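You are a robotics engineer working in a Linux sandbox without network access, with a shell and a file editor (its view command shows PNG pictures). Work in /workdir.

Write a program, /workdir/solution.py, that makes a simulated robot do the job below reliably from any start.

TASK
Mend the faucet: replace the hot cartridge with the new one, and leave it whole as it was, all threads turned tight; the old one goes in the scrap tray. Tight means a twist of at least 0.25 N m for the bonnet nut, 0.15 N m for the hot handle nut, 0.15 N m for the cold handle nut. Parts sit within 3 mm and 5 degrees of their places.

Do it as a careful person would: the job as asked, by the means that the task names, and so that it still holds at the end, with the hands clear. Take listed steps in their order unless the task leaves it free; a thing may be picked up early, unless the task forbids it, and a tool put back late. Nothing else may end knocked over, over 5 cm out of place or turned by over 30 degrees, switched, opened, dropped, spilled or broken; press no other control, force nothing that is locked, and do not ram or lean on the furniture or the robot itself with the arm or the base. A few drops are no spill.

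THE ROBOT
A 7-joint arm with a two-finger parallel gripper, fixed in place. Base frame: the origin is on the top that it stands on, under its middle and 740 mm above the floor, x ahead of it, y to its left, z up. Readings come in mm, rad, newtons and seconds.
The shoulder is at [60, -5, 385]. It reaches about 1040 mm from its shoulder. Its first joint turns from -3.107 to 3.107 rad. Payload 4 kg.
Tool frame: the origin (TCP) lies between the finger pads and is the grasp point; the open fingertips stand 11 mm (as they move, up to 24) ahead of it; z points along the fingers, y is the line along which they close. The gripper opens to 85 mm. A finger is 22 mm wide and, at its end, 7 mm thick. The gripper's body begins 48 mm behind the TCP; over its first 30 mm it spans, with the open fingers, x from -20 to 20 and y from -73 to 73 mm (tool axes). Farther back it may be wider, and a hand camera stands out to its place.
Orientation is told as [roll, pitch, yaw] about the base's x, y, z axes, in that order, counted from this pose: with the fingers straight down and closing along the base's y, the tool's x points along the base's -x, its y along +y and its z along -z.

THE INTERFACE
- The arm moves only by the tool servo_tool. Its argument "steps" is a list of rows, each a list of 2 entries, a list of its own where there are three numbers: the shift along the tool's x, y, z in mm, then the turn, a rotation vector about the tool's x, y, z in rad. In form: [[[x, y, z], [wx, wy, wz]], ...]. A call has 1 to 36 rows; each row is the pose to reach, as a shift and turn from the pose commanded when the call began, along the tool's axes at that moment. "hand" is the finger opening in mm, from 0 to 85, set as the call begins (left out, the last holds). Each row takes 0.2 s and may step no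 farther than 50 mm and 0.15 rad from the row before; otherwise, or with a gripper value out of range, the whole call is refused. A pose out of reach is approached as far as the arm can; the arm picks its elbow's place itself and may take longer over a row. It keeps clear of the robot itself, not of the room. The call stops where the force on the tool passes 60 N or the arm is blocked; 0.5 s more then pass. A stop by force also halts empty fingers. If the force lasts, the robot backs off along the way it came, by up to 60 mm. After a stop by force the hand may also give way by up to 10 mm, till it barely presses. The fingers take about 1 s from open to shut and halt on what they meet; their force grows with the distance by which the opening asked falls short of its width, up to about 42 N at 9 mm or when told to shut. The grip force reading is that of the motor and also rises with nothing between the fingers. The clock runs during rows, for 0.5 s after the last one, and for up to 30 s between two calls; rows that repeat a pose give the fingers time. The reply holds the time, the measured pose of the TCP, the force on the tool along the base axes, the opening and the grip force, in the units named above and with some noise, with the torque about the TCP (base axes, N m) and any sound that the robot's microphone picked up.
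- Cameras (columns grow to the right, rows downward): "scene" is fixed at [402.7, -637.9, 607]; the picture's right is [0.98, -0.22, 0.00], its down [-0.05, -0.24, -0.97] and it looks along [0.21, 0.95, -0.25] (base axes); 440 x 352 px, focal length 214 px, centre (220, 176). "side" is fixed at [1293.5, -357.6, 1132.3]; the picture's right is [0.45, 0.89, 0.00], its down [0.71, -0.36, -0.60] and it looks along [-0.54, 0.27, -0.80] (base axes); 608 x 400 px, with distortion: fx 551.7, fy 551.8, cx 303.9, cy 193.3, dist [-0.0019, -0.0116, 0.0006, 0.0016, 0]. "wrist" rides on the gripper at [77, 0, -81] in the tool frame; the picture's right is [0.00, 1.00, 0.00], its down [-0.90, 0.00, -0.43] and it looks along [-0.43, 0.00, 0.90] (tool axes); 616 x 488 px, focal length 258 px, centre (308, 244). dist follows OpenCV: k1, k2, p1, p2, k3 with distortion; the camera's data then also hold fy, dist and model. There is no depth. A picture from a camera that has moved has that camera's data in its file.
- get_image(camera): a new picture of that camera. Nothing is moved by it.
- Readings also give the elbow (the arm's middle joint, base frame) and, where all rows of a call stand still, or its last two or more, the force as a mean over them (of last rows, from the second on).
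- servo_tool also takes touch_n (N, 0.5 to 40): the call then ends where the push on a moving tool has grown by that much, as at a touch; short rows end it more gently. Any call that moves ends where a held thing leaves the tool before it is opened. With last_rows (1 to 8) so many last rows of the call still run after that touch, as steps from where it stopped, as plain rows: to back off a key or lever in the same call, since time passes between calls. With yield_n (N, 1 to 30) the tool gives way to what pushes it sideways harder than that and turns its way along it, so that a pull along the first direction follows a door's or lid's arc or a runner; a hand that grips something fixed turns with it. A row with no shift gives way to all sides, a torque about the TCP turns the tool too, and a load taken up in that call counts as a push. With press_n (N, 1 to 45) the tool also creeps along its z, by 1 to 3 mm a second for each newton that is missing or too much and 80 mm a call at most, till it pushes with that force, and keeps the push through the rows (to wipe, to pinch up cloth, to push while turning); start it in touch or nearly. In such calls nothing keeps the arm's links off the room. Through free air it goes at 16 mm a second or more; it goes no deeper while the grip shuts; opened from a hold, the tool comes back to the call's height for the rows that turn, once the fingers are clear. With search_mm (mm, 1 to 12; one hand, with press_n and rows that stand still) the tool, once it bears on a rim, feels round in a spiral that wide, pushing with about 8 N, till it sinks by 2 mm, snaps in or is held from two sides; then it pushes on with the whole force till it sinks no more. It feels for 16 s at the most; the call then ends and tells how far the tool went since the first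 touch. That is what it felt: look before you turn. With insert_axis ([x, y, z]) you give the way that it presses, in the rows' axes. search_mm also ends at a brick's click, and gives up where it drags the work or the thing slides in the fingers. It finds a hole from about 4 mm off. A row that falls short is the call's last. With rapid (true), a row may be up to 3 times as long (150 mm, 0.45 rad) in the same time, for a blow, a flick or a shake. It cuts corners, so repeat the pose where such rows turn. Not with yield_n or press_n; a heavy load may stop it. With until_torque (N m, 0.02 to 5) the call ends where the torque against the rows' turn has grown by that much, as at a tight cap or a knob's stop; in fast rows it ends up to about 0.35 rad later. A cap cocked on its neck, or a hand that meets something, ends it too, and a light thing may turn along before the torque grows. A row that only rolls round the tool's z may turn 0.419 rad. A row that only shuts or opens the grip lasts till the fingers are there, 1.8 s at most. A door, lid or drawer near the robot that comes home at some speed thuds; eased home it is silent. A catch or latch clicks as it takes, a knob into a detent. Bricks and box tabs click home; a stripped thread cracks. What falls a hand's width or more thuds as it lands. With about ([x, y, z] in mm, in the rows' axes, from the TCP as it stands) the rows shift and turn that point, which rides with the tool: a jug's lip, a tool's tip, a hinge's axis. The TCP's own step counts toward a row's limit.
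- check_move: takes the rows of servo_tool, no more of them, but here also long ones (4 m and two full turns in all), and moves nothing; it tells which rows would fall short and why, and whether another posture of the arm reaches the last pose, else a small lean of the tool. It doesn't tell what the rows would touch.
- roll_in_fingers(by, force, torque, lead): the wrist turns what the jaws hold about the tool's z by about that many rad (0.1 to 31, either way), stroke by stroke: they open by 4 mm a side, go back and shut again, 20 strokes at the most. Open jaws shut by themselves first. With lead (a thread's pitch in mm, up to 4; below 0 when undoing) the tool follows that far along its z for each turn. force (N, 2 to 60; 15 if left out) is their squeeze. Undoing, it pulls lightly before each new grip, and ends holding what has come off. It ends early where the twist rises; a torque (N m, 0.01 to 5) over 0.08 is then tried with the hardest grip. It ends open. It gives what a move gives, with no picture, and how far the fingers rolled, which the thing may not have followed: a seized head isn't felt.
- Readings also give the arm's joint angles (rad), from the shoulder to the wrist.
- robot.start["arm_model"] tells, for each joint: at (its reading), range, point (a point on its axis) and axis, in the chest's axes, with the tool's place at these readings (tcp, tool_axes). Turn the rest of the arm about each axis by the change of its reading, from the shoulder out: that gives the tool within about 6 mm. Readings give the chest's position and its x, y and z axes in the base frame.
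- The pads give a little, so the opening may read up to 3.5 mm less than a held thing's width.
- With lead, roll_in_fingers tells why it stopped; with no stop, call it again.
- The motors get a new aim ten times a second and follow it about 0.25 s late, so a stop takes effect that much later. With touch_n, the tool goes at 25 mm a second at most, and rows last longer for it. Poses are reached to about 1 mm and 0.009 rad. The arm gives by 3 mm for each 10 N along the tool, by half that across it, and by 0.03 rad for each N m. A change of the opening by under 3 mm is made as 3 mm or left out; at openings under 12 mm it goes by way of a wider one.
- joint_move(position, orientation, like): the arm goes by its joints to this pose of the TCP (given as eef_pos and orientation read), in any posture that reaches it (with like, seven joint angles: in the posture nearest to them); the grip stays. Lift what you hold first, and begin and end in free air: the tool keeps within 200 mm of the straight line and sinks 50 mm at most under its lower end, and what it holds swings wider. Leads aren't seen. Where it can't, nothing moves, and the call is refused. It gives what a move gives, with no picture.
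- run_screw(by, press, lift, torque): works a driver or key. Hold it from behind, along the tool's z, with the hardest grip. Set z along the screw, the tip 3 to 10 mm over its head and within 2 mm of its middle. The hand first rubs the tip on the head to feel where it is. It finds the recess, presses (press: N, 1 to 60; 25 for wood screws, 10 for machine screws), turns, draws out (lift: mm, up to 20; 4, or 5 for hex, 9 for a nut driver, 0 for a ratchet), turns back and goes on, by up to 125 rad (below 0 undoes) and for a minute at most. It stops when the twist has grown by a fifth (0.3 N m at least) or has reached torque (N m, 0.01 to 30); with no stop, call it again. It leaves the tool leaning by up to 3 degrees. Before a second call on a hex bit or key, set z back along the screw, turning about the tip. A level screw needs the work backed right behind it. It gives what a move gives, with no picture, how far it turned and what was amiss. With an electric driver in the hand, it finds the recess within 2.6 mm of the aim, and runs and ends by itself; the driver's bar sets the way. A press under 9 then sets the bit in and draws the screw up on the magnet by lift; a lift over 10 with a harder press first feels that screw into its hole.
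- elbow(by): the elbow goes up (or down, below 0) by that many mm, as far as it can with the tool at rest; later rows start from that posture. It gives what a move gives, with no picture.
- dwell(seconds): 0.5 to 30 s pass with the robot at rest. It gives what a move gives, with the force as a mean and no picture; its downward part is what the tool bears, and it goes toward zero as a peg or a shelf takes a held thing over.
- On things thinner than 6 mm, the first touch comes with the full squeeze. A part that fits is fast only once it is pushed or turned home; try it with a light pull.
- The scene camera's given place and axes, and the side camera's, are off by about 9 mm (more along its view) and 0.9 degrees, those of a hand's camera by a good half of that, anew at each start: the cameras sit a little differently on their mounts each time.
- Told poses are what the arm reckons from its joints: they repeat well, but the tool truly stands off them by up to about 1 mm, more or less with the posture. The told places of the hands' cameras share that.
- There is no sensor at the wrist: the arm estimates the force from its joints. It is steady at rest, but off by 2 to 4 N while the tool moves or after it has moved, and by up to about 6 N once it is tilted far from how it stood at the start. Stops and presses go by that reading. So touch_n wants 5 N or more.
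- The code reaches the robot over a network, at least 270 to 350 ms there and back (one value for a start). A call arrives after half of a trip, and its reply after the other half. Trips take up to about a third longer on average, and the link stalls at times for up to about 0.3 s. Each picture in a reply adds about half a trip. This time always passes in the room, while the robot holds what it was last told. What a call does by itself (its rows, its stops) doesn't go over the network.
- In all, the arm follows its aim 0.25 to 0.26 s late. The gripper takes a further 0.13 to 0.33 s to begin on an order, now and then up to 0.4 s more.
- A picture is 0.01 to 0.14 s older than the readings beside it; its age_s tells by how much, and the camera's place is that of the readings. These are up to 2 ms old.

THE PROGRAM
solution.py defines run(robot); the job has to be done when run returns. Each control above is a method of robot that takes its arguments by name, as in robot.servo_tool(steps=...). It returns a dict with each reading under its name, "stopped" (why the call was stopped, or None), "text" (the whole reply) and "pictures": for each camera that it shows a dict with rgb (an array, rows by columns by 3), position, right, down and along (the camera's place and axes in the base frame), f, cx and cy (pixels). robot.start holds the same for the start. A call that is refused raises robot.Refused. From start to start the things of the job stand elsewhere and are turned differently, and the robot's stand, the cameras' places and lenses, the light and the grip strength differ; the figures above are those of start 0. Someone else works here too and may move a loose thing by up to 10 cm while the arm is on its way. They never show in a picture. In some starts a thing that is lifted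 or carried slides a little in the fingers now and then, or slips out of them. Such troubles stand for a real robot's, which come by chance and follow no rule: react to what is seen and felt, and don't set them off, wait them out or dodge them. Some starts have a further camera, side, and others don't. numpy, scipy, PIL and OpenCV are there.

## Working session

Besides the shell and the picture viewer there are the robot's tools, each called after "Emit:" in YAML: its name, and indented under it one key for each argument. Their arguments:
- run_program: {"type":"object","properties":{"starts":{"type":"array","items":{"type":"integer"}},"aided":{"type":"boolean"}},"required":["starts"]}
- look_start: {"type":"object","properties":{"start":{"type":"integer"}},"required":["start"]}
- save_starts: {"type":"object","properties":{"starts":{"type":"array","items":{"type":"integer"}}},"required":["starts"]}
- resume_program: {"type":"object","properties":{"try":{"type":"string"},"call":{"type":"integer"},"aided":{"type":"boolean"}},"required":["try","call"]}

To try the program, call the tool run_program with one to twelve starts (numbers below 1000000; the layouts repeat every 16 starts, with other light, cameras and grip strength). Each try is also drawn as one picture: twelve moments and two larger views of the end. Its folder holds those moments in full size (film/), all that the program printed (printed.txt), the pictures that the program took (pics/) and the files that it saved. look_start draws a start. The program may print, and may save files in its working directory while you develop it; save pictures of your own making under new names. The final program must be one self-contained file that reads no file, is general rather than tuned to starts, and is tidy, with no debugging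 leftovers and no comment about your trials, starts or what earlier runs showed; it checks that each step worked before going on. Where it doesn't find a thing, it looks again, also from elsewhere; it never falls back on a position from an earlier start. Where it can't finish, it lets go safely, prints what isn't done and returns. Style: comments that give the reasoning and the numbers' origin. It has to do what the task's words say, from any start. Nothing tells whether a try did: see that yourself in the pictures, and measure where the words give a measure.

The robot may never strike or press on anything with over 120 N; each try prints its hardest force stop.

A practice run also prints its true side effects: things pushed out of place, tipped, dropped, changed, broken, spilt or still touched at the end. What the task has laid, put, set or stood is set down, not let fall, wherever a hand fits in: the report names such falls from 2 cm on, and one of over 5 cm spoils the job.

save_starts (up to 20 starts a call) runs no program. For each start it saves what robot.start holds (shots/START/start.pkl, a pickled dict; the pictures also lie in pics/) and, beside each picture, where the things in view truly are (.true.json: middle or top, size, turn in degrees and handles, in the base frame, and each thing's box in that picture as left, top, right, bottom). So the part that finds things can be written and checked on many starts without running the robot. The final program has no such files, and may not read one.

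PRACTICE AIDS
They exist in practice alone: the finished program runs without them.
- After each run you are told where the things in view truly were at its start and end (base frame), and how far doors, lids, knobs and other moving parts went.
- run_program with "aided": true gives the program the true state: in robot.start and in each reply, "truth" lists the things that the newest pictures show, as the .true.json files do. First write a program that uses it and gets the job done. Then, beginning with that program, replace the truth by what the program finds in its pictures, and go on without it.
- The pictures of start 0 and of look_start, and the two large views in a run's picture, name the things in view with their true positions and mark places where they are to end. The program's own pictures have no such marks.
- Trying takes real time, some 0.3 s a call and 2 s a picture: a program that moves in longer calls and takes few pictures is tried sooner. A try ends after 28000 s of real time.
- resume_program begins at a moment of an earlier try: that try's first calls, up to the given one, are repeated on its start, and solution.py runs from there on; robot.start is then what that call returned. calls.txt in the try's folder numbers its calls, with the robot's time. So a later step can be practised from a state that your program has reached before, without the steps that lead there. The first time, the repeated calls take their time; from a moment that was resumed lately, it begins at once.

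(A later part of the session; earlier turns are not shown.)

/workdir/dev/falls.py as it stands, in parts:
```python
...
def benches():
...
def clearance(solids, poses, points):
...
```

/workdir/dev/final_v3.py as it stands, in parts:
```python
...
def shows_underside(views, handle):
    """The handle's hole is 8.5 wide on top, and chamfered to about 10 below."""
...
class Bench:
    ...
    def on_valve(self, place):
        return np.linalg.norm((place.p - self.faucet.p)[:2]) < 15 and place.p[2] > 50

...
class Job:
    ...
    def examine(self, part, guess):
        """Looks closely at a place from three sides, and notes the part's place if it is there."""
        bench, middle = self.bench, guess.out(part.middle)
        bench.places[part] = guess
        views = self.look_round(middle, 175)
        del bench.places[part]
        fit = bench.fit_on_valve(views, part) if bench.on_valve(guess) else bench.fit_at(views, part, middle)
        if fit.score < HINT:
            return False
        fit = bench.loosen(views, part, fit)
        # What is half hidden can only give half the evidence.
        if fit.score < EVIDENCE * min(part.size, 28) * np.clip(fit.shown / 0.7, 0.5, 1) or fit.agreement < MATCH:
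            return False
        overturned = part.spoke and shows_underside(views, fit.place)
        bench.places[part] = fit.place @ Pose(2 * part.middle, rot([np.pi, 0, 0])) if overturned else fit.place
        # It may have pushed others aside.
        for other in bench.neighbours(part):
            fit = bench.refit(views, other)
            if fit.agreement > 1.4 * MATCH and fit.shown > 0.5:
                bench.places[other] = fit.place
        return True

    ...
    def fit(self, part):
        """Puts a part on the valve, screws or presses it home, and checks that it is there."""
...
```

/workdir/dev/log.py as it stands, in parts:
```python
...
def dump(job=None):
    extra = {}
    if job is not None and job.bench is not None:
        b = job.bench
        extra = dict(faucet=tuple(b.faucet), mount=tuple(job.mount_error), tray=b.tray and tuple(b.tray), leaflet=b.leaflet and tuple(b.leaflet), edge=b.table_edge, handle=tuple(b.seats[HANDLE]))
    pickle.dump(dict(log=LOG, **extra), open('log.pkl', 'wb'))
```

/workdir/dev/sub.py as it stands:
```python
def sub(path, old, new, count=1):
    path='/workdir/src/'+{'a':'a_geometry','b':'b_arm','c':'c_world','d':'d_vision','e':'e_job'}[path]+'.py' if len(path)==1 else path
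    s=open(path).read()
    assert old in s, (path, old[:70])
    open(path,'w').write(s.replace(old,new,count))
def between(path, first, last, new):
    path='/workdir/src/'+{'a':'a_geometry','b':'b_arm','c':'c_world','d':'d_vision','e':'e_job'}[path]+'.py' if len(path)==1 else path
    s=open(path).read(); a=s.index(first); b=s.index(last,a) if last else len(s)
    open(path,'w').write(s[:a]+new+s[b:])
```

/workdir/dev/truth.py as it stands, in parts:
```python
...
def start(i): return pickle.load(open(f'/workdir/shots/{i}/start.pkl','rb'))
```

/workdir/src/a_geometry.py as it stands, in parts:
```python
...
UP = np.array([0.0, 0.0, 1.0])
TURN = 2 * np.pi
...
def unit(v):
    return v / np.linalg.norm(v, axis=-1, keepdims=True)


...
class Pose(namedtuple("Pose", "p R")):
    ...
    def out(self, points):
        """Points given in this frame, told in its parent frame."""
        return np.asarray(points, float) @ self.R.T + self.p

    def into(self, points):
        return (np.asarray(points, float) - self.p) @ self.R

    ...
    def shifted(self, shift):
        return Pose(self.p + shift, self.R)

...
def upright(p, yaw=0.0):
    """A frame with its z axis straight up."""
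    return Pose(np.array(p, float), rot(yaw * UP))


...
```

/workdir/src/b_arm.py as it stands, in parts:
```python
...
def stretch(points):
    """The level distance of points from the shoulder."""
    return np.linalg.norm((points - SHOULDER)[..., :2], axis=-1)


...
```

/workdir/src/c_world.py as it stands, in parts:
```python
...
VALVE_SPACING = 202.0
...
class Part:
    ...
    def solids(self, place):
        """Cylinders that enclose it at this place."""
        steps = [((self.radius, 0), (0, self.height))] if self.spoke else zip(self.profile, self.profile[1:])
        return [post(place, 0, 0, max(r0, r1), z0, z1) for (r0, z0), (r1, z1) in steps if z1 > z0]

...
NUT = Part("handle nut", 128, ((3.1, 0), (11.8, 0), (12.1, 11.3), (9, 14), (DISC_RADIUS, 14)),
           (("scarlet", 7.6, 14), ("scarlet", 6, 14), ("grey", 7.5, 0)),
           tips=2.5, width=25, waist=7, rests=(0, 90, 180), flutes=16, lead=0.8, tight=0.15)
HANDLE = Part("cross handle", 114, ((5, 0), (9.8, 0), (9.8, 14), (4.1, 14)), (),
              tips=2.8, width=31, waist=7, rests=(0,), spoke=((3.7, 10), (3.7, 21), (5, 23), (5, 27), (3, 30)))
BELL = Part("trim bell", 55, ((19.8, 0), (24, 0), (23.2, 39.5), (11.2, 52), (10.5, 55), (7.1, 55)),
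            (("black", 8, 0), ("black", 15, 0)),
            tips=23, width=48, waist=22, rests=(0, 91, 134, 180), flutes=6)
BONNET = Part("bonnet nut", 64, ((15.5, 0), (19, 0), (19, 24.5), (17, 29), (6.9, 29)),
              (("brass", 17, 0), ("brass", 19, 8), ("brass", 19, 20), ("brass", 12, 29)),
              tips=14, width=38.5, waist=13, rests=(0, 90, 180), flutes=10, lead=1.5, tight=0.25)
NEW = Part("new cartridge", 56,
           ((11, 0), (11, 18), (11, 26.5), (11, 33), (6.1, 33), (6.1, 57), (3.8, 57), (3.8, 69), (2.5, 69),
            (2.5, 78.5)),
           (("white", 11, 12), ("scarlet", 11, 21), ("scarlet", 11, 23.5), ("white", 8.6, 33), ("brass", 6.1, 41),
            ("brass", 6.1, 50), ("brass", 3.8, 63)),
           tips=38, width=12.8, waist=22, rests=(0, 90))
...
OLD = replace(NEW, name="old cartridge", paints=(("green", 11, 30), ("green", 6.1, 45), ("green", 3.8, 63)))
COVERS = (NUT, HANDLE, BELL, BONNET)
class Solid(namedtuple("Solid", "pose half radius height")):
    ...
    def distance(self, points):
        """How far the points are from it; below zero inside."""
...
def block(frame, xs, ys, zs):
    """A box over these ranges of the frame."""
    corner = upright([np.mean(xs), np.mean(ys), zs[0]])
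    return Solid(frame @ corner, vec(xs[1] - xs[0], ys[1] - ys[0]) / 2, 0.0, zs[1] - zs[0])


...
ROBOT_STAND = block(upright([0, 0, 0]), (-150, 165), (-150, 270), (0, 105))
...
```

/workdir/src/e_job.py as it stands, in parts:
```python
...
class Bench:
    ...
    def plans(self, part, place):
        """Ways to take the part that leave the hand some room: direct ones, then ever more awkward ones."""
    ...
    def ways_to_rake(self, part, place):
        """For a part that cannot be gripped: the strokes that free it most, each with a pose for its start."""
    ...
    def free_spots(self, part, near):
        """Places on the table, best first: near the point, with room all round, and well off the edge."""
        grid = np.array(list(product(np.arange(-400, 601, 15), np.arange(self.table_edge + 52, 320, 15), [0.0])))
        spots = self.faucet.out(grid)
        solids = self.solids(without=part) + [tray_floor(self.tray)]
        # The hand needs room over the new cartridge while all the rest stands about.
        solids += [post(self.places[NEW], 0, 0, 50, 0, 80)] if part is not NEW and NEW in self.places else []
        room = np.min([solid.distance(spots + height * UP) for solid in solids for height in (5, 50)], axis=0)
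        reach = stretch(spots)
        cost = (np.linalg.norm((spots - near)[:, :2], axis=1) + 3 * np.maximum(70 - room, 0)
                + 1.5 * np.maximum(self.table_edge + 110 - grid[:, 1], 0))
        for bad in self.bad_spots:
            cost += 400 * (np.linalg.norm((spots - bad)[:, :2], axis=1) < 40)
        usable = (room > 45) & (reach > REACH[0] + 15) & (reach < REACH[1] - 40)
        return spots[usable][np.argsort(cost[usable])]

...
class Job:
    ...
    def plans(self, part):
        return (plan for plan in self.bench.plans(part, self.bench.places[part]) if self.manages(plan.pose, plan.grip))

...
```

```bash
cd /workdir; rm -rf dev/src_stick; cp -r src dev/src_stick; cp dev/src_v6/*.py src/
cat > dev/mc.py <<'E'
exec(open('/workdir/dev/lib.py').read()); _c=clearance
exec(open('/workdir/dev/falls.py').read()); clearance=_c
import time,collections
def recover(b,part,place):
    keep=dict(b.places); b.places={}
    try:
        for it in range(4):
            b.places[part]=place
            if any(b.plans(part,place)): return True
            w=next(b.ways_to_rake(part,place),None)
            if w is None: return False
            place=place.shifted(w[2])
        return False
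    finally: b.places=keep
if __name__=='__main__':
    B=benches()
    for L in map(int,sys.argv[1:]):
        b=B[L]; b.places={}; S=b.solids(); xs=np.arange(-380,500,20); ys=np.arange(-150,400,20); M=np.zeros((len(ys),len(xs)),int)
        for i,y in enumerate(ys):
            for j,x in enumerate(xs):
                pl=upright(b.faucet.out([x,y,0]))
                if clearance(S,[pl],NUT.points)<0: M[i,j]=2
                elif b.leaflet.into(pl.p)[1]>0 and abs(b.leaflet.into(pl.p)[0])<210: M[i,j]=2
                elif (abs(y)<47 and -48<x<250) or stretch(pl.p)>900: M[i,j]=1
                else: M[i,j]=not recover(b,NUT,pl)
        pickle.dump((xs,ys,M),open(f'/tmp/map{L}.pkl','wb'))
        print('layout',L); print('\n'.join(''.join('.X#'[v] for v in row) for row in M[::-1]),flush=True)
E
(timeout 570 python3 dev/mc.py 6 7 10 12 > /tmp/o1 2>&1 & timeout 570 python3 dev/mc.py 8 9 4 11 > /tmp/o2 2>&1; wait); paste /tmp/o1 /tmp/o2
```

```text
layout 6	layout 8
...........X#######################XX.......	......XX######################XX...........X
...........########################X........	.......X#######################X............
............#######################X........	.......X#######################X............
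............#######################.........	.....XXX#######################.............
............######################..........	.....XXX#######################X............
...........XX##################.............	########X#######################............
..........XXX###############................	########X#####################.......XX##...
..........XXX############...................	########X#################.......#########..
###########XXX#########.....................	########X##############..........##....X##..
###########XXX######........................	########XX#########..............#......##..
###########X...##...........................	########XX#####..................##.....##..
###########......................#########..	########XX#......................##.....##..
###########......................##X.....#..	########.........................##X.#####..
###########......................##.....X#..	########.........................########...
###########......................##......#..	########....................................
###########......................##......#..	########....................................
###########......................##X....X#..	########....................................
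###########......##X.........X############..	########.........##X.........X###...........
###########.....###XXXXXXXXXXX###...........	########........###XXXXXXXXXXX###...........
###########....X#################...........	########.......X#################...........
###########....X#################...........	########.......X#################...........
###########.....###XXXXXXXXXXX###...........	########........###XXXXXXXXXXX###...........
###########.....###XXXXXXXXXXX###...........	########........###XXXXXXXXXXX###...........
###########...........XXXXXX................	########..............XXXXXX................
###########.............XX..................	########................XX..................
###########.................................	########....................................
###########.................................	########....................................
###########.................................	########....................................
```

```bash
cd /workdir; python3 - <<'E'
exec(open('/workdir/dev/sub.py').read())
sub('e','''        for bad in self.bad_spots:
''','''        if part is not BELL:
            cost += W_DECK * np.maximum(D_DECK - block(self.faucet, (0, VALVE_SPACING), (-50, 50), (0, 1)).distance(spots), 0)
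        for bad in self.bad_spots:
''')
E
cat > /tmp/mc2.py <<'E'
exec(open('/workdir/dev/lib.py').read()); _c=clearance
exec(open('/workdir/dev/falls.py').read()); clearance=_c
def risk(b,part,rng,n=1500):
    S=b.solids(without=part); goal=b.faucet.into(b.places[part].p)
    s=np.where(rng.random(n)<0.6,1,rng.uniform(0.15,1,n))[:,None]
    p=goal*s*[1,1,0]+np.c_[rng.normal(0,15,(n,2)),np.zeros(n)]
    a=rng.uniform(0,TURN,n); way=np.c_[np.cos(a),np.sin(a),0*a]
    way=unit(way+0.5*(s<1)*unit(goal)*rng.choice([1,-1],(n,1)))
    L=rng.exponential(np.where(rng.random(n)<(0.2 if part is HANDLE else 0.4),130,45))
    on=(abs(p[:,1])<50)&(p[:,0]>-48)&(p[:,0]<250); live=np.ones(n,bool)
    for k in range(150):
        q=p+4*way; live&=L>4*k
        on&=(abs(q[:,1])<62)&(q[:,0]>-60)&(q[:,0]<262)
        w=b.faucet.out(q)+np.where(on,62,8)[:,None]*UP
        d=np.min([x.distance(w) for x in S],axis=0); d0=np.min([x.distance(w-4*way@b.faucet.R.T) for x in S],axis=0)
        live&=~((d<8)&(d<d0)); p[live]=q[live]
    under=~on&(abs(p[:,1])<53)&(p[:,0]>-24)&(p[:,0]<226)|((p[:,0]>60)&(p[:,0]<160)&(p[:,1]<-50)&(p[:,1]>-80))
    off=p[:,1]<b.table_edge
    stand=ROBOT_STAND.distance(b.faucet.out(p)+8*UP)<13
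    return under.mean(),off.mean(),stand.mean()
for W_DECK,D_DECK in ((0,0),(2,130),(3,150),(5,170)):
    rng=np.random.default_rng(0); out=[]; where=[]
    for b in benches():
        b.places={**{p:b.seats[p] for p in COVERS+(OLD,)},NEW:b.places[NEW]}
        for part in COVERS:
            del b.places[part]; b.places[part]=upright(b.free_spots(part,b.faucet.p)[0])
        out.append([risk(b,p,rng) for p in (NUT,HANDLE,BONNET)]+[np.array(risk(b,BELL,rng))*[0,1,1]]); where.append([np.round(b.faucet.into(b.places[p].p)[:2]).astype(int).tolist() for p in COVERS])
    print(W_DECK,D_DECK,np.round(100*np.mean(out,axis=0),1).tolist(),np.round(100*np.mean(out,axis=(0,1)),1))
    if W_DECK in (0,3): print(*where,sep='\n')
E
python3 /tmp/mc2.py
```

```text
0 0 [[8.0, 1.1, 1.6], [5.6, 0.1, 1.2], [6.7, 4.6, 1.5], [0.0, 2.3, 1.6]] [5.1 2.  1.5]
[[5, 119], [-100, 104], [95, 119], [-130, -1]]
[[5, 116], [-100, 101], [-145, -49], [95, 131]]
[[5, 117], [-100, 102], [95, 117], [-40, 177]]
[[5, 116], [-100, 101], [95, 131], [-40, 191]]
[[5, 116], [95, 131], [5, 206], [200, 131]]
[[5, 118], [95, 118], [-70, 163], [35, 193]]
[[5, 117], [-70, 117], [65, 162], [5, -108]]
[[-100, -72], [125, 108], [5, -102], [215, 108]]
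[[5, 116], [-85, 116], [95, 131], [-100, -94]]
[[-145, -45], [-85, 90], [-85, -105], [5, -105]]
[[5, 118], [95, 118], [-10, 193], [5, -107]]
[[-145, -49], [5, 101], [-85, 101], [125, 116]]
[[-115, 87], [35, 117], [-55, 102], [-130, -3]]
[[5, 118], [-100, 103], [-145, -47], [95, 118]]
[[5, 118], [95, 118], [-85, 133], [-115, -77]]
[[50, 102], [-85, 87], [125, 102], [-85, -108]]
2 130 [[1.0, 1.9, 3.5], [2.6, 1.6, 1.7], [4.2, 2.6, 1.3], [0.0, 0.9, 0.9]] [1.9 1.7 1.9]
3 150 [[1.2, 2.7, 3.4], [2.3, 1.3, 1.9], [3.3, 1.7, 2.4], [0.0, 0.1, 1.1]] [1.7 1.4 2.2]
[[-145, 89], [50, 194], [-25, 119], [-100, 164]]
[[-160, -19], [-130, 71], [5, 116], [80, 191]]
[[-130, 132], [-70, 177], [20, 117], [20, 192]]
[[-130, 131], [-55, 191], [5, 116], [50, 206]]
[[5, 206], [95, 206], [5, 116], [200, 206]]
[[-70, 178], [50, 208], [5, 118], [155, 208]]
[[110, 192], [200, 207], [5, 117], [-130, 177]]
[[-130, -102], [305, 243], [125, 108], [260, 318]]
[[-100, 116], [110, 176], [5, 116], [200, 206]]
[[-145, -45], [-205, -105], [-85, 90], [-115, -105]]
[[-40, 193], [35, 193], [5, 103], [125, 193]]
[[-145, -49], [-145, 11], [5, 101], [-115, 131]]
[[-145, 87], [-130, -3], [35, 117], [-130, -108]]
[[-160, -2], [-145, 88], [5, 118], [-85, 163]]
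[[-85, 178], [-130, -107], [5, 118], [-130, 223]]
[[-100, -108], [-85, 87], [50, 102], [290, 237]]
5 170 [[2.0, 1.1, 3.4], [1.9, 1.0, 2.2], [3.1, 3.0, 1.3], [0.0, 0.1, 1.0]] [1.8 1.3 2. ]
```

```bash
cd /workdir; python3 - <<'E'
exec(open('/workdir/dev/sub.py').read())
between('e','''        cost = (np.linalg.norm((spots - near)''','''        for bad in self.bad_spots:''','''        cost = np.linalg.norm((spots - near)[:, :2], axis=1) + 3 * np.maximum(70 - room, 0)
        # A part that slips may roll a hand's length. It is lost over the edge or, if it fits there, under the deck.
        pitfalls = [grid[:, 1] - self.table_edge]
        if part is not BELL:
            pitfalls.append(block(self.faucet, (0, VALVE_SPACING), (-50, 50), (0, 1)).distance(spots))
        cost += W_DECK * (np.maximum(D_DECK - np.array(pitfalls), 0)**POW).sum(axis=0)
''')
E
sed -i 's/^for W_DECK,D_DECK in .*/for W_DECK,D_DECK,POW in eval(sys.argv[1]):/; s/if W_DECK in (0,3): print/if len(sys.argv)>2: print/; s/print(W_DECK,D_DECK,/print(W_DECK,D_DECK,POW,/' /tmp/mc2.py; (python3 /tmp/mc2.py "(2,130,1),(3,130,1),(3,120,1),(4,140,1)" > /tmp/o1 & python3 /tmp/mc2.py "(0.02,160,2),(0.03,150,2),(0.04,170,2),(0.015,200,2)" > /tmp/o2; wait); cat /tmp/o1 /tmp/o2
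```

```text
2 130 1 [[1.0, 1.2, 3.8], [4.5, 0.4, 1.1], [4.1, 2.0, 1.2], [0.0, 0.5, 0.8]] [2.4 1.  1.7]
3 130 1 [[1.3, 1.2, 3.5], [2.6, 0.5, 1.5], [3.8, 0.3, 0.9], [0.0, 0.6, 0.8]] [1.9 0.6 1.7]
3 120 1 [[1.5, 1.4, 3.1], [2.7, 1.0, 1.9], [4.2, 1.0, 1.2], [0.0, 0.7, 0.7]] [2.1 1.  1.8]
4 140 1 [[1.6, 1.0, 3.4], [2.2, 0.3, 1.3], [4.2, 0.8, 1.7], [0.0, 0.1, 0.8]] [2.  0.5 1.8]
0.02 160 2 [[1.3, 1.5, 3.6], [2.5, 0.2, 1.2], [4.6, 1.6, 1.0], [0.0, 0.1, 0.8]] [2.1 0.9 1.6]
0.03 150 2 [[1.3, 1.4, 3.6], [2.6, 0.2, 1.2], [4.2, 1.1, 0.8], [0.0, 0.1, 0.7]] [2.  0.7 1.6]
0.04 170 2 [[1.7, 1.0, 3.3], [1.7, 0.2, 2.3], [4.1, 0.7, 0.7], [0.0, 0.1, 0.7]] [1.9 0.5 1.8]
0.015 200 2 [[1.6, 0.9, 3.5], [2.1, 0.2, 2.1], [4.0, 0.7, 0.8], [0.0, 0.1, 0.8]] [1.9 0.5 1.8]
```

```bash
cd /workdir; python3 /tmp/mc2.py "(3,130,1)," v; sed -i 's/pitfalls = \[grid\[:, 1\] - self.table_edge\]/pitfalls = [grid[:, 1] - self.table_edge, ROBOT_STAND.distance(spots)]/' src/e_job.py;  python3 /tmp/mc2.py "(3,130,1)," v
```

```text
3 130 1 [[1.3, 1.2, 3.5], [2.6, 0.5, 1.5], [3.8, 0.3, 0.9], [0.0, 0.6, 0.8]] [1.9 0.6 1.7]
[[-130, 74], [-85, 149], [20, 119], [-130, -1]]
[[-130, 71], [-145, -19], [5, 116], [-85, 146]]
[[-115, 117], [-25, 177], [50, 117], [125, 177]]
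[[-115, 116], [-40, 176], [35, 116], [95, 191]]
[[-10, 176], [80, 176], [5, 101], [20, 251]]
[[-70, 163], [20, 178], [-25, 103], [125, 178]]
[[80, 177], [-70, 117], [35, 117], [185, 207]]
[[-115, -87], [305, 243], [125, 108], [260, 318]]
[[-100, 116], [110, 176], [5, 116], [-55, 161]]
[[-130, -15], [-100, 60], [-100, -75], [320, 75]]
[[-25, 178], [65, 178], [5, 103], [170, 178]]
[[-145, -19], [-115, 131], [5, 101], [140, 176]]
[[-130, 72], [-130, -3], [35, 117], [-85, 117]]
[[-130, 73], [-145, -17], [5, 118], [-85, 148]]
[[-85, 148], [-25, 178], [50, 118], [-115, 208]]
[[-85, 87], [335, -18], [50, 102], [290, 237]]
3 130 1 [[2.4, 0.3, 2.3], [3.1, 0.5, 0.7], [3.5, 0.7, 1.2], [0.0, 0.6, 1.0]] [2.3 0.5 1.3]
[[-130, 74], [-85, 149], [20, 119], [-130, -1]]
[[-130, 71], [-145, -19], [5, 116], [-85, 146]]
[[-100, 132], [-25, 177], [50, 117], [125, 177]]
[[-100, 131], [-25, 176], [50, 116], [110, 191]]
[[-10, 176], [80, 176], [5, 101], [20, 251]]
[[-25, 178], [65, 178], [5, 103], [170, 178]]
[[80, 177], [5, 147], [-70, 102], [185, 207]]
[[305, 243], [275, 318], [125, 108], [215, 123]]
[[-100, 116], [110, 176], [5, 116], [-55, 161]]
[[-130, -15], [-100, 60], [-100, -75], [320, 75]]
[[5, 178], [95, 178], [5, 103], [200, 178]]
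[[140, 176], [230, 176], [5, 101], [-130, -64]]
[[-130, 72], [-130, -3], [35, 117], [-85, 117]]
[[-130, 73], [-145, -17], [5, 118], [-85, 148]]
[[-85, 148], [-25, 178], [50, 118], [-100, 208]]
[[-85, 87], [335, -18], [50, 102], [290, 237]]
```

```bash
cd /workdir; python3 - <<'E'
exec(open('/workdir/dev/sub.py').read())
between('e','''        # A part that slips may roll''','''        for bad in self.bad_spots:''','''        # A part that tips over may roll a hand's length: over the edge or, if it is low enough, under the deck.
        cost += 3 * np.maximum(130 - (grid[:, 1] - self.table_edge), 0)
        if part is not BELL:
            cost += 2 * np.maximum(130 - block(self.faucet, (0, VALVE_SPACING), (-50, 50), (0, 1)).distance(spots), 0)
''')
E
python3 /tmp/mc2.py "(3,130,1)," v
```

```text
3 130 1 [[1.0, 1.2, 3.8], [4.5, 0.4, 1.1], [4.2, 0.5, 0.8], [0.0, 0.6, 0.8]] [2.4 0.7 1.6]
[[-130, 74], [-85, 149], [20, 119], [-130, -1]]
[[-130, 71], [-145, -19], [5, 116], [-85, 146]]
[[-115, 102], [-55, 162], [35, 117], [110, 177]]
[[-115, 101], [-40, 176], [35, 116], [95, 191]]
[[-10, 176], [80, 176], [5, 101], [185, 176]]
[[-70, 163], [20, 178], [-25, 103], [125, 178]]
[[-70, 117], [65, 162], [5, 102], [185, 207]]
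[[-115, -87], [125, 108], [215, 108], [305, 243]]
[[-100, 116], [50, 161], [-25, 116], [155, 176]]
[[-130, -15], [-100, 60], [-100, -75], [320, 75]]
[[-25, 178], [65, 178], [5, 103], [170, 178]]
[[-145, -19], [-85, 116], [5, 101], [140, 176]]
[[-130, 72], [-130, -3], [35, 117], [-85, 117]]
[[-130, 73], [-145, -17], [5, 118], [-85, 148]]
[[-85, 148], [5, 148], [95, 118], [-115, 208]]
[[-85, 87], [50, 102], [140, 102], [335, -18]]
```

```bash
cd /workdir; python3 - <<'E'
exec(open('/workdir/dev/sub.py').read())
sub('e',"# A part that tips over may roll a hand's length: over the edge or, if it is low enough, under the deck.","# What falls or tips over may roll a hand's length: off the table or, if it is low enough, under the deck.")
sub('e','''"""Places on the table, best first: near the point, with room all round, and well off the edge."""''','''"""Places on the table, best first: near the point, with room all round, and where nothing gets lost."""''')
E
diff dev/src_v6/e_job.py src/e_job.py; awk 'length>120{print FILENAME": "FNR}' src/*.py; grep -n -B4 dwell runs/049_start137/calls.txt; ls runs/049_start137
```

```text
291c291
<         """Places on the table, best first: near the point, with room all round, and well off the edge."""
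---
>         """Places on the table, best first: near the point, with room all round, and where nothing gets lost."""
299,300c299,303
<         cost = (np.linalg.norm((spots - near)[:, :2], axis=1) + 3 * np.maximum(70 - room, 0)
<                 + 1.5 * np.maximum(self.table_edge + 110 - grid[:, 1], 0))
---
>         cost = np.linalg.norm((spots - near)[:, :2], axis=1) + 3 * np.maximum(70 - room, 0)
>         # What falls or tips over may roll a hand's length: off the table or, if it is low enough, under the deck.
>         cost += 3 * np.maximum(130 - (grid[:, 1] - self.table_edge), 0)
>         if part is not BELL:
>             cost += 2 * np.maximum(130 - block(self.faucet, (0, VALVE_SPACING), (-50, 50), (0, 1)).distance(spots), 0)
251-251 523.9 s servo_tool
252-252 525.8 s servo_tool
253-253 526.1 s get_image
254-254 529.0 s servo_tool
255:255 531.9 s dwell
--
400-400 838.0 s servo_tool
401-401 839.7 s servo_tool
402-402 841.4 s servo_tool
403-403 841.8 s get_image
404:404 844.9 s dwell
--
500-500 1032.9 s servo_tool
501-501 1034.6 s servo_tool
502-502 1036.4 s servo_tool
503-503 1036.7 s get_image
504:504 1039.8 s dwell
calls.txt
film.png
printed.txt
solution.py
```

```bash
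cd /workdir; cat > solution.py <<'E'
def run(robot):
    r=robot.get_image(camera='wrist')
    for t in r.get('truth') or []:
        if t['name']=='cross handle': print(t)
    print(robot.start['text'])
E
```

```text
(no output)
```

Emit:
resume_program:
  try: "049_start137"
  call: 402
  aided: true

```text
start 137: the program ran to its end; ended at 842 s after 1 calls; force stops 0; side effects: none; picture: runs/050_start137/film.png
truly, at the start (base frame, mm): new cartridge middle [398.0, 254.0, 40.0], turned 173.0 degrees; trim bell middle [395.0, 169.0, 83.0], turned 45.0 degrees; cross handle middle [395.0, 169.0, 121.0], turned 45.0 degrees; trim bell middle [538.0, 312.0, 83.0], turned 45.0 degrees; cross handle middle [538.0, 312.0, 121.0], turned 45.0 degrees; hot handle nut middle [395.0, 169.0, 135.0], turned 45.0 degrees; cold handle nut middle [538.0, 312.0, 135.0], turned 45.0 degrees; scrap tray inside top [714.0, 430.0, 4.0], turned 74.0 degrees
truly, at the end (base frame, mm): new cartridge middle [396.0, 169.0, 95.0], turned -131.0 degrees; trim bell middle [395.0, 170.0, 83.0], turned 45.0 degrees; cross handle middle [396.0, 169.0, 121.0], turned 43.0 degrees; trim bell middle [538.0, 312.0, 83.0], turned 45.0 degrees; cross handle middle [538.0, 312.0, 121.0], turned 45.0 degrees; hot handle nut middle [324.0, 35.0, 7.0], turned -6.0 degrees; cold handle nut middle [538.0, 312.0, 135.0], turned 45.0 degrees; hot cartridge middle [704.0, 437.0, 44.0], turned 44.0 degrees; scrap tray inside top [714.0, 430.0, 4.0], turned 74.0 degrees; leaflet middle [277.0, 392.0, 133.0], turned 45.0 degrees; scrap tray middle [714.0, 430.0, 14.0], turned 74.0 degrees
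{'name': 'cross handle', 'centre': [396.0, 169.0, 121.0], 'size': [60.0, 60.0, 14.0], 'yaw': 43.0, 'tilt': 0, 'foot_top_z': [114.0, 128.0]}
{'name': 'cross handle', 'centre': [538.0, 312.0, 121.0], 'size': [60.0, 60.0, 14.0], 'yaw': 45.0, 'tilt': 0, 'foot_top_z': [114.0, 128.0]}
time: 841.4
eef_pos: [395.3, 169.5, 162.6]
orientation: [-0.004, -0.002, 3.136]
contact_force: [0.2, -0.8, 0.1]
wrist_torque: [0.23, -0.05, -0.11]
opening: 54.7
grasp_force: 0.0
joint angles: [0.464, 0.546, 0.003, 2.072, -0.012, 0.524, -0.456]
elbow: [258.1, 93.3, 744.1]
joints allow a turn about the tool's z of: [3.665, -4.712]
chest position: [-0.0, -0.1, 385.0]
chest axes: [[1.0, 0.0, 0.0], [0.0, 1.0, 0.0], [0.0, 0.0, 1.0]]
```

```bash
cd /workdir; awk '$1>=375{printf "%s", ($4=="get_image"?"I":($4=="dwell"?"\nD":($4=="servo_tool"?".":substr($4,1,1))))}' runs/049_start137/calls.txt; echo; ls runs/050_start137/pics | tail -4; ls runs/050_start137/pics | wc -l
```

```text
..I.....I....I...I.....I....I
D.....I...I...I.I...I...I.I...I...Ic........................I...I...I...I.......I....I........I....I
D.....I...I...I.I...I...I................I.....I.....I...I......I...............................r...r.I..........r...r...
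456_wrist.json
456_wrist.png
2
```

View /workdir/runs/050_start137/pics/456_wrist.png

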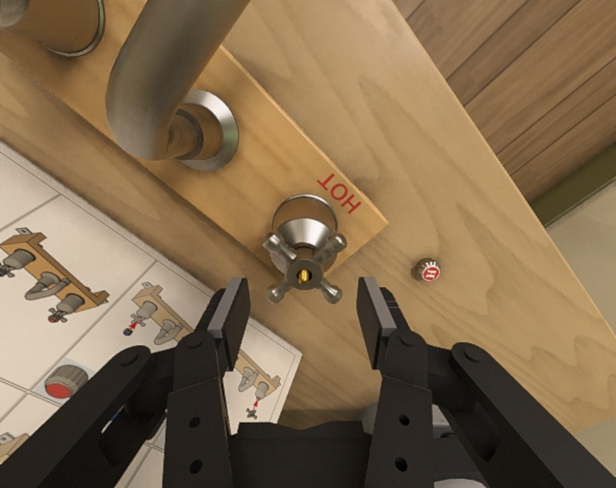

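```bash
cd /workdir; sed -n 404,470p runs/049_start137/calls.txt | awk '{printf "%s:%s:%s ", $1,$2,substr($4,1,3)}'
```

```text
404:844.9:dwe 405:846.4:ser 406:848.5:ser 407:850.6:ser 408:852.7:ser 409:854.0:ser 410:854.4:get 411:856.7:ser 412:858.8:ser 413:860.8:ser 414:861.2:get 415:863.6:ser 416:865.6:ser 417:867.7:ser 418:868.0:get 419:875.9:ser 420:876.3:get 421:878.6:ser 422:880.7:ser 423:882.8:ser 424:883.2:get 425:885.5:ser 426:887.5:ser 427:889.7:ser 428:890.1:get 429:894.0:ser 430:894.5:get 431:896.9:ser 432:898.9:ser 433:901.0:ser 434:901.4:get 435:903.7:ser 436:905.8:ser 437:907.9:ser 438:908.2:get 439:910.7:che 440:913.3:ser 441:915.4:ser 442:917.5:ser 443:919.2:ser 444:920.5:ser 445:922.5:ser 446:924.9:ser 447:926.2:ser 448:927.4:ser 449:928.8:ser 450:930.0:ser 451:931.3:ser 452:932.6:ser 453:933.9:ser 454:947.9:ser 455:950.0:ser 456:952.1:ser 457:954.3:ser 458:956.4:ser 459:958.3:ser 460:959.6:ser 461:964.9:ser 462:966.6:ser 463:968.3:ser 464:968.8:get 465:971.3:ser 466:973.5:ser 467:974.9:ser 468:975.2:get 469:977.5:ser 470:979.5:ser 
```

Emit:
resume_program:
  try: "049_start137"
  call: 560
  aided: true

```text
start 137: the program ran to its end; ended at 1138 s after 1 calls; force stops 0; side effects: faucet hot finial is still touched; picture: runs/051_start137/film.png
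truly, at the start (base frame, mm): new cartridge middle [398.0, 254.0, 40.0], turned 173.0 degrees; trim bell middle [395.0, 169.0, 83.0], turned 45.0 degrees; cross handle middle [395.0, 169.0, 121.0], turned 45.0 degrees; trim bell middle [538.0, 312.0, 83.0], turned 45.0 degrees; cross handle middle [538.0, 312.0, 121.0], turned 45.0 degrees; hot handle nut middle [395.0, 169.0, 135.0], turned 45.0 degrees; cold handle nut middle [538.0, 312.0, 135.0], turned 45.0 degrees; scrap tray inside top [714.0, 430.0, 4.0], turned 74.0 degrees
truly, at the end (base frame, mm): trim bell middle [395.0, 170.0, 83.0], turned 45.0 degrees; cross handle middle [395.0, 170.0, 121.0], turned 46.0 degrees; trim bell middle [538.0, 312.0, 83.0], turned 45.0 degrees; cross handle middle [538.0, 312.0, 121.0], turned 45.0 degrees; hot handle nut middle [324.0, 35.0, 7.0], turned -6.0 degrees; cold handle nut middle [538.0, 312.0, 135.0], turned 45.0 degrees; hot cartridge middle [704.0, 437.0, 44.0], turned 44.0 degrees; scrap tray inside top [714.0, 430.0, 4.0], turned 74.0 degrees; leaflet middle [277.0, 392.0, 133.0], turned 45.0 degrees
{'name': 'cross handle', 'centre': [395.0, 170.0, 121.0], 'size': [60.0, 60.0, 14.0], 'yaw': 46.0, 'tilt': 0, 'foot_top_z': [114.0, 128.0]}
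{'name': 'cross handle', 'centre': [538.0, 312.0, 121.0], 'size': [60.0, 60.0, 14.0], 'yaw': 45.0, 'tilt': 0, 'foot_top_z': [114.0, 128.0]}
time: 1137.4
eef_pos: [324.3, 35.2, 25.5]
orientation: [-0.002, 0.0, -2.925]
contact_force: [0.9, -0.6, 0.9]
mean force: [0.93, -0.64, 0.92]
wrist_torque: [0.15, 0.09, -0.06]
opening: 24.8
grasp_force: 42.1
joint angles: [0.155, 0.911, 0.04, 2.442, 0.161, -0.215, -0.072]
elbow: [390.1, 46.0, 642.1]
joints allow a turn about the tool's z of: [4.538, -4.363]
chest position: [-0.0, -0.1, 385.0]
chest axes: [[1.0, 0.0, 0.0], [0.0, 1.0, 0.0], [0.0, 0.0, 1.0]]
```

```bash
cd /workdir; python3 - <<'E'
exec(open('/workdir/dev/sub.py').read())
sub('e','''        overturned = part.spoke and shows_underside(views, fit.place)
''','''        # On the valve the stem hides the hole's edge, but what has dropped back over the stem has not turned over.
        overturned = part.spoke and not bench.on_valve(fit.place) and shows_underside(views, fit.place)
''')
E
cat src/*.py > solution.py; awk 'length>120{print FILENAME": "FNR}' solution.py; python3 -m py_compile solution.py && echo ok; diff dev/final_v3.py solution.py
```

```text
ok
1426c1426
<         """Places on the table, best first: near the point, with room all round, and well off the edge."""
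---
>         """Places on the table, best first: near the point, with room all round, and where nothing gets lost."""
1434,1435c1434,1438
<         cost = (np.linalg.norm((spots - near)[:, :2], axis=1) + 3 * np.maximum(70 - room, 0)
<                 + 1.5 * np.maximum(self.table_edge + 110 - grid[:, 1], 0))
---
>         cost = np.linalg.norm((spots - near)[:, :2], axis=1) + 3 * np.maximum(70 - room, 0)
>         # What falls or tips over may roll a hand's length: off the table or, if it is low enough, under the deck.
>         cost += 3 * np.maximum(130 - (grid[:, 1] - self.table_edge), 0)
>         if part is not BELL:
>             cost += 2 * np.maximum(130 - block(self.faucet, (0, VALVE_SPACING), (-50, 50), (0, 1)).distance(spots), 0)
1650c1653,1654
<         overturned = part.spoke and shows_underside(views, fit.place)
---
>         # On the valve the stem hides the hole's edge, but what has dropped back over the stem has not turned over.
>         overturned = part.spoke and not bench.on_valve(fit.place) and shows_underside(views, fit.place)
```

Emit:
run_program:
  starts: [125,126,127,128,132,135,138,139,153]

```text
start 125: the program ran to its end; ended at 867 s after 365 calls; force stops 0; side effects: none; picture: runs/052_start125/film.png
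truly, at the start (base frame, mm): new cartridge middle [777.0, -176.0, 40.0], turned 97.0 degrees; trim bell middle [499.0, -60.0, 83.0], turned 0.0 degrees; cross handle middle [499.0, -60.0, 121.0], turned 0.0 degrees; trim bell middle [701.0, -60.0, 83.0], turned 0.0 degrees; cross handle middle [701.0, -60.0, 121.0], turned 0.0 degrees; hot handle nut middle [499.0, -60.0, 135.0], turned 0.0 degrees; cold handle nut middle [701.0, -60.0, 135.0], turned 0.0 degrees; scrap tray inside top [848.0, 26.0, 4.0], turned -69.0 degrees
truly, at the end (base frame, mm): new cartridge middle [499.0, -60.0, 95.0], turned 97.0 degrees; trim bell middle [499.0, -60.0, 83.0], turned 0.0 degrees; cross handle middle [499.0, -59.0, 121.0], turned -1.0 degrees; trim bell middle [701.0, -60.0, 83.0], turned 0.0 degrees; cross handle middle [701.0, -60.0, 121.0], turned 0.0 degrees; hot handle nut middle [499.0, -60.0, 135.0], turned -15.0 degrees; cold handle nut middle [701.0, -60.0, 135.0], turned -3.0 degrees; hot cartridge middle [840.0, 21.0, 44.0], turned -1.0 degrees; scrap tray inside top [848.0, 26.0, 4.0], turned -69.0 degrees; scrap tray middle [848.0, 26.0, 14.0], turned -69.0 degrees
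The faucet is mended.

start 126: the program ran to its end; ended at 919 s after 388 calls; force stops 0; side effects: none; picture: runs/052_start126/film.png
truly, at the start (base frame, mm): new cartridge middle [789.0, -155.0, 40.0], turned -132.0 degrees; trim bell middle [399.0, -60.0, 83.0], turned 0.0 degrees; cross handle middle [399.0, -60.0, 121.0], turned 0.0 degrees; trim bell middle [601.0, -60.0, 83.0], turned 0.0 degrees; cross handle middle [601.0, -60.0, 121.0], turned 0.0 degrees; hot handle nut middle [399.0, -60.0, 135.0], turned 0.0 degrees; cold handle nut middle [601.0, -60.0, 135.0], turned 0.0 degrees; scrap tray inside top [793.0, 104.0, 4.0], turned -22.0 degrees; leaflet middle [439.0, 260.0, 133.0], turned -19.0 degrees
truly, at the end (base frame, mm): new cartridge middle [399.0, -60.0, 95.0], turned -133.0 degrees; trim bell middle [399.0, -59.0, 83.0], turned 0.0 degrees; cross handle middle [399.0, -59.0, 121.0], turned 1.0 degrees; trim bell middle [601.0, -60.0, 83.0], turned 0.0 degrees; cross handle middle [601.0, -60.0, 121.0], turned 0.0 degrees; hot handle nut middle [399.0, -60.0, 135.0], turned -15.0 degrees; cold handle nut middle [601.0, -60.0, 135.0], turned -5.0 degrees; scrap tray inside top [793.0, 104.0, 4.0], turned -22.0 degrees; scrap tray middle [793.0, 104.0, 14.0], turned -22.0 degrees; leaflet middle [439.0, 260.0, 133.0], turned -19.0 degrees
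The faucet is mended.

start 127: the program ran to its end; ended at 946 s after 377 calls; force stops 0; side effects: none; picture: runs/052_start127/film.png
truly, at the start (base frame, mm): new cartridge middle [828.0, -96.0, 40.0], turned -131.0 degrees; trim bell middle [399.0, -10.0, 83.0], turned 0.0 degrees; cross handle middle [399.0, -10.0, 121.0], turned 0.0 degrees; trim bell middle [601.0, -10.0, 83.0], turned 0.0 degrees; cross handle middle [601.0, -10.0, 121.0], turned 0.0 degrees; hot handle nut middle [399.0, -10.0, 135.0], turned 0.0 degrees; cold handle nut middle [601.0, -10.0, 135.0], turned 0.0 degrees; scrap tray inside top [760.0, 91.0, 4.0], turned 172.0 degrees; leaflet middle [416.0, 238.0, 133.0], turned 8.0 degrees
truly, at the end (base frame, mm): new cartridge middle [400.0, -10.0, 95.0], turned -131.0 degrees; trim bell middle [399.0, -11.0, 83.0], turned 0.0 degrees; cross handle middle [400.0, -10.0, 121.0], turned 0.0 degrees; trim bell middle [601.0, -10.0, 83.0], turned 0.0 degrees; cross handle middle [601.0, -10.0, 121.0], turned 0.0 degrees; hot handle nut middle [399.0, -10.0, 135.0], turned -32.0 degrees; cold handle nut middle [601.0, -10.0, 135.0], turned -6.0 degrees; hot cartridge middle [762.0, 89.0, 44.0], turned 0.0 degrees; scrap tray inside top [760.0, 91.0, 4.0], turned 172.0 degrees; scrap tray middle [760.0, 91.0, 14.0], turned 172.0 degrees; leaflet middle [416.0, 238.0, 133.0], turned 8.0 degrees
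The faucet is mended.

start 128: the program ran to its end; ended at 869 s after 360 calls; force stops 0; side effects: none; picture: runs/052_start128/film.png
truly, at the start (base frame, mm): new cartridge middle [747.0, 84.0, 40.0], turned 94.0 degrees; trim bell middle [449.0, 40.0, 83.0], turned 0.0 degrees; cross handle middle [449.0, 40.0, 121.0], turned 0.0 degrees; trim bell middle [651.0, 40.0, 83.0], turned 0.0 degrees; cross handle middle [651.0, 40.0, 121.0], turned 0.0 degrees; hot handle nut middle [449.0, 40.0, 135.0], turned 0.0 degrees; cold handle nut middle [651.0, 40.0, 135.0], turned 0.0 degrees; scrap tray inside top [894.0, 72.0, 4.0], turned 15.0 degrees; leaflet middle [370.0, 375.0, 133.0], turned 15.0 degrees
truly, at the end (base frame, mm): new cartridge middle [450.0, 40.0, 95.0], turned 94.0 degrees; trim bell middle [449.0, 40.0, 83.0], turned 0.0 degrees; cross handle middle [449.0, 40.0, 121.0], turned 0.0 degrees; trim bell middle [651.0, 40.0, 83.0], turned 0.0 degrees; cross handle middle [651.0, 40.0, 121.0], turned 0.0 degrees; hot handle nut middle [449.0, 40.0, 135.0], turned -31.0 degrees; cold handle nut middle [651.0, 40.0, 135.0], turned -5.0 degrees; hot cartridge middle [878.0, 66.0, 44.0], turned 1.0 degrees; scrap tray inside top [894.0, 72.0, 4.0], turned 15.0 degrees; scrap tray middle [894.0, 72.0, 14.0], turned 15.0 degrees
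The faucet is mended.

start 132: the program ran to its end; ended at 1155 s after 532 calls; force stops 0; side effects: none; picture: runs/052_start132/film.png
truly, at the start (base frame, mm): new cartridge middle [624.0, -139.0, 40.0], turned 163.0 degrees; trim bell middle [679.0, -312.0, 83.0], turned 135.0 degrees; cross handle middle [679.0, -312.0, 121.0], turned 135.0 degrees; trim bell middle [537.0, -169.0, 83.0], turned 135.0 degrees; cross handle middle [537.0, -169.0, 121.0], turned 135.0 degrees; hot handle nut middle [679.0, -312.0, 135.0], turned 135.0 degrees; cold handle nut middle [537.0, -169.0, 135.0], turned 135.0 degrees; scrap tray inside top [324.0, -51.0, 4.0], turned 173.0 degrees; scrap tray middle [324.0, -51.0, 14.0], turned 173.0 degrees
truly, at the end (base frame, mm): new cartridge middle [680.0, -312.0, 95.0], turned -106.0 degrees; trim bell middle [679.0, -312.0, 83.0], turned 135.0 degrees; cross handle middle [680.0, -313.0, 121.0], turned 134.0 degrees; trim bell middle [537.0, -169.0, 83.0], turned 135.0 degrees; cross handle middle [537.0, -169.0, 121.0], turned 135.0 degrees; hot handle nut middle [679.0, -312.0, 135.0], turned 133.0 degrees; cold handle nut middle [537.0, -169.0, 135.0], turned 131.0 degrees; hot cartridge middle [325.0, -54.0, 44.0], turned 105.0 degrees; scrap tray inside top [324.0, -51.0, 4.0], turned 173.0 degrees; scrap tray middle [324.0, -51.0, 14.0], turned 173.0 degrees
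The faucet is mended.

start 135: the program ran to its end; ended at 975 s after 470 calls; force stops 0; side effects: none; picture: runs/052_start135/film.png
truly, at the start (base frame, mm): new cartridge middle [675.0, -123.0, 40.0], turned -88.0 degrees; trim bell middle [349.0, -110.0, 83.0], turned 0.0 degrees; cross handle middle [349.0, -110.0, 121.0], turned 0.0 degrees; trim bell middle [551.0, -110.0, 83.0], turned 0.0 degrees; cross handle middle [551.0, -110.0, 121.0], turned 0.0 degrees; hot handle nut middle [349.0, -110.0, 135.0], turned 0.0 degrees; cold handle nut middle [551.0, -110.0, 135.0], turned 0.0 degrees; scrap tray inside top [716.0, 9.0, 4.0], turned 31.0 degrees
truly, at the end (base frame, mm): new cartridge middle [349.0, -110.0, 95.0], turned -89.0 degrees; trim bell middle [349.0, -110.0, 83.0], turned 0.0 degrees; cross handle middle [349.0, -110.0, 121.0], turned 0.0 degrees; trim bell middle [551.0, -110.0, 83.0], turned 0.0 degrees; cross handle middle [551.0, -110.0, 121.0], turned 0.0 degrees; hot handle nut middle [349.0, -110.0, 135.0], turned -26.0 degrees; cold handle nut middle [551.0, -110.0, 135.0], turned -6.0 degrees; hot cartridge middle [717.0, 12.0, 44.0], turned 0.0 degrees; scrap tray inside top [716.0, 9.0, 4.0], turned 31.0 degrees; leaflet middle [360.0, 119.0, 133.0], turned 14.0 degrees; scrap tray middle [716.0, 9.0, 14.0], turned 31.0 degrees
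The faucet is mended.

start 138: the program ran to its end; ended at 890 s after 363 calls; force stops 0; side effects: none; picture: runs/052_start138/film.png
truly, at the start (base frame, mm): new cartridge middle [583.0, -102.0, 40.0], turned -109.0 degrees; trim bell middle [299.0, -10.0, 83.0], turned 0.0 degrees; cross handle middle [299.0, -10.0, 121.0], turned 0.0 degrees; trim bell middle [501.0, -10.0, 83.0], turned 0.0 degrees; cross handle middle [501.0, -10.0, 121.0], turned 0.0 degrees; hot handle nut middle [299.0, -10.0, 135.0], turned 0.0 degrees; cold handle nut middle [501.0, -10.0, 135.0], turned 0.0 degrees; scrap tray inside top [684.0, 165.0, 4.0], turned 36.0 degrees
truly, at the end (base frame, mm): new cartridge middle [299.0, -10.0, 95.0], turned -110.0 degrees; trim bell middle [299.0, -10.0, 83.0], turned 0.0 degrees; cross handle middle [299.0, -9.0, 121.0], turned 1.0 degrees; trim bell middle [501.0, -10.0, 83.0], turned 0.0 degrees; cross handle middle [501.0, -10.0, 121.0], turned 0.0 degrees; hot handle nut middle [299.0, -10.0, 135.0], turned -16.0 degrees; cold handle nut middle [501.0, -10.0, 135.0], turned -6.0 degrees; hot cartridge middle [685.0, 164.0, 44.0], turned 1.0 degrees; scrap tray inside top [684.0, 165.0, 4.0], turned 36.0 degrees; scrap tray middle [684.0, 165.0, 14.0], turned 36.0 degrees
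The faucet is mended.

start 139: the program ran to its end; ended at 982 s after 393 calls; force stops 0; side effects: none; picture: runs/052_start139/film.png
truly, at the start (base frame, mm): new cartridge middle [430.0, 303.0, 40.0], turned 104.0 degrees; trim bell middle [325.0, 310.0, 83.0], turned 45.0 degrees; cross handle middle [325.0, 310.0, 121.0], turned 45.0 degrees; trim bell middle [467.0, 453.0, 83.0], turned 45.0 degrees; cross handle middle [467.0, 453.0, 121.0], turned 45.0 degrees; hot handle nut middle [325.0, 310.0, 135.0], turned 45.0 degrees; cold handle nut middle [467.0, 453.0, 135.0], turned 45.0 degrees; scrap tray inside top [621.0, 589.0, 4.0], turned -118.0 degrees
truly, at the end (base frame, mm): new cartridge middle [325.0, 311.0, 95.0], turned 89.0 degrees; trim bell middle [325.0, 310.0, 83.0], turned 45.0 degrees; cross handle middle [325.0, 310.0, 121.0], turned 45.0 degrees; trim bell middle [467.0, 453.0, 83.0], turned 45.0 degrees; cross handle middle [467.0, 453.0, 121.0], turned 45.0 degrees; hot handle nut middle [325.0, 310.0, 135.0], turned -1.0 degrees; cold handle nut middle [467.0, 453.0, 135.0], turned 39.0 degrees; hot cartridge middle [606.0, 558.0, 44.0], turned 45.0 degrees; scrap tray inside top [621.0, 589.0, 4.0], turned -118.0 degrees; scrap tray middle [621.0, 589.0, 14.0], turned -118.0 degrees
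The faucet is mended.

start 153: the program ran to its end; ended at 2363 s after 1114 calls; force stops 0; side effects: none; picture: runs/052_start153/film.png
truly, at the start (base frame, mm): new cartridge middle [398.0, 254.0, 40.0], turned 173.0 degrees; trim bell middle [395.0, 169.0, 83.0], turned 45.0 degrees; cross handle middle [395.0, 169.0, 121.0], turned 45.0 degrees; trim bell middle [538.0, 312.0, 83.0], turned 45.0 degrees; cross handle middle [538.0, 312.0, 121.0], turned 45.0 degrees; hot handle nut middle [395.0, 169.0, 135.0], turned 45.0 degrees; cold handle nut middle [538.0, 312.0, 135.0], turned 45.0 degrees; scrap tray inside top [714.0, 430.0, 4.0], turned 74.0 degrees; leaflet middle [277.0, 392.0, 133.0], turned 45.0 degrees
truly, at the end (base frame, mm): new cartridge middle [396.0, 169.0, 95.0], turned -99.0 degrees; trim bell middle [396.0, 168.0, 83.0], turned 134.0 degrees; cross handle middle [396.0, 169.0, 121.0], turned 48.0 degrees; trim bell middle [538.0, 312.0, 83.0], turned 45.0 degrees; cross handle middle [538.0, 312.0, 121.0], turned 45.0 degrees; hot handle nut middle [395.0, 169.0, 135.0], turned -156.0 degrees; cold handle nut middle [538.0, 312.0, 135.0], turned 39.0 degrees; hot cartridge middle [705.0, 436.0, 44.0], turned 42.0 degrees; scrap tray inside top [714.0, 430.0, 4.0], turned 74.0 degrees; leaflet middle [274.0, 395.0, 133.0], turned 45.0 degrees; scrap tray middle [714.0, 430.0, 14.0], turned 74.0 degrees
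While taking off the bonnet nut: it slipped out of the fingers.
While fitting the new cartridge: it slipped out of the fingers.
While fitting the new cartridge: it slipped out of the fingers.
While fitting the bonnet nut: it slipped out of the fingers.
While fitting the trim bell: it slipped out of the fingers.
While fitting the handle nut: it slipped out of the fingers.
While fitting the handle nut: it slipped out of the fingers.
The faucet is mended.
```

```bash
cd /workdir && cp solution.py dev/final_v4.py && cat src/*.py | cmp - solution.py && wc -l solution.py && ls runs | tail -12 && ls runs/052_start126
```

```text
2092 solution.py
049_start137
050_start137
051_start137
052_start125
052_start126
052_start127
052_start128
052_start132
052_start135
052_start138
052_start139
052_start153
calls.txt
film
film.png
pics
printed.txt
solution.py
```

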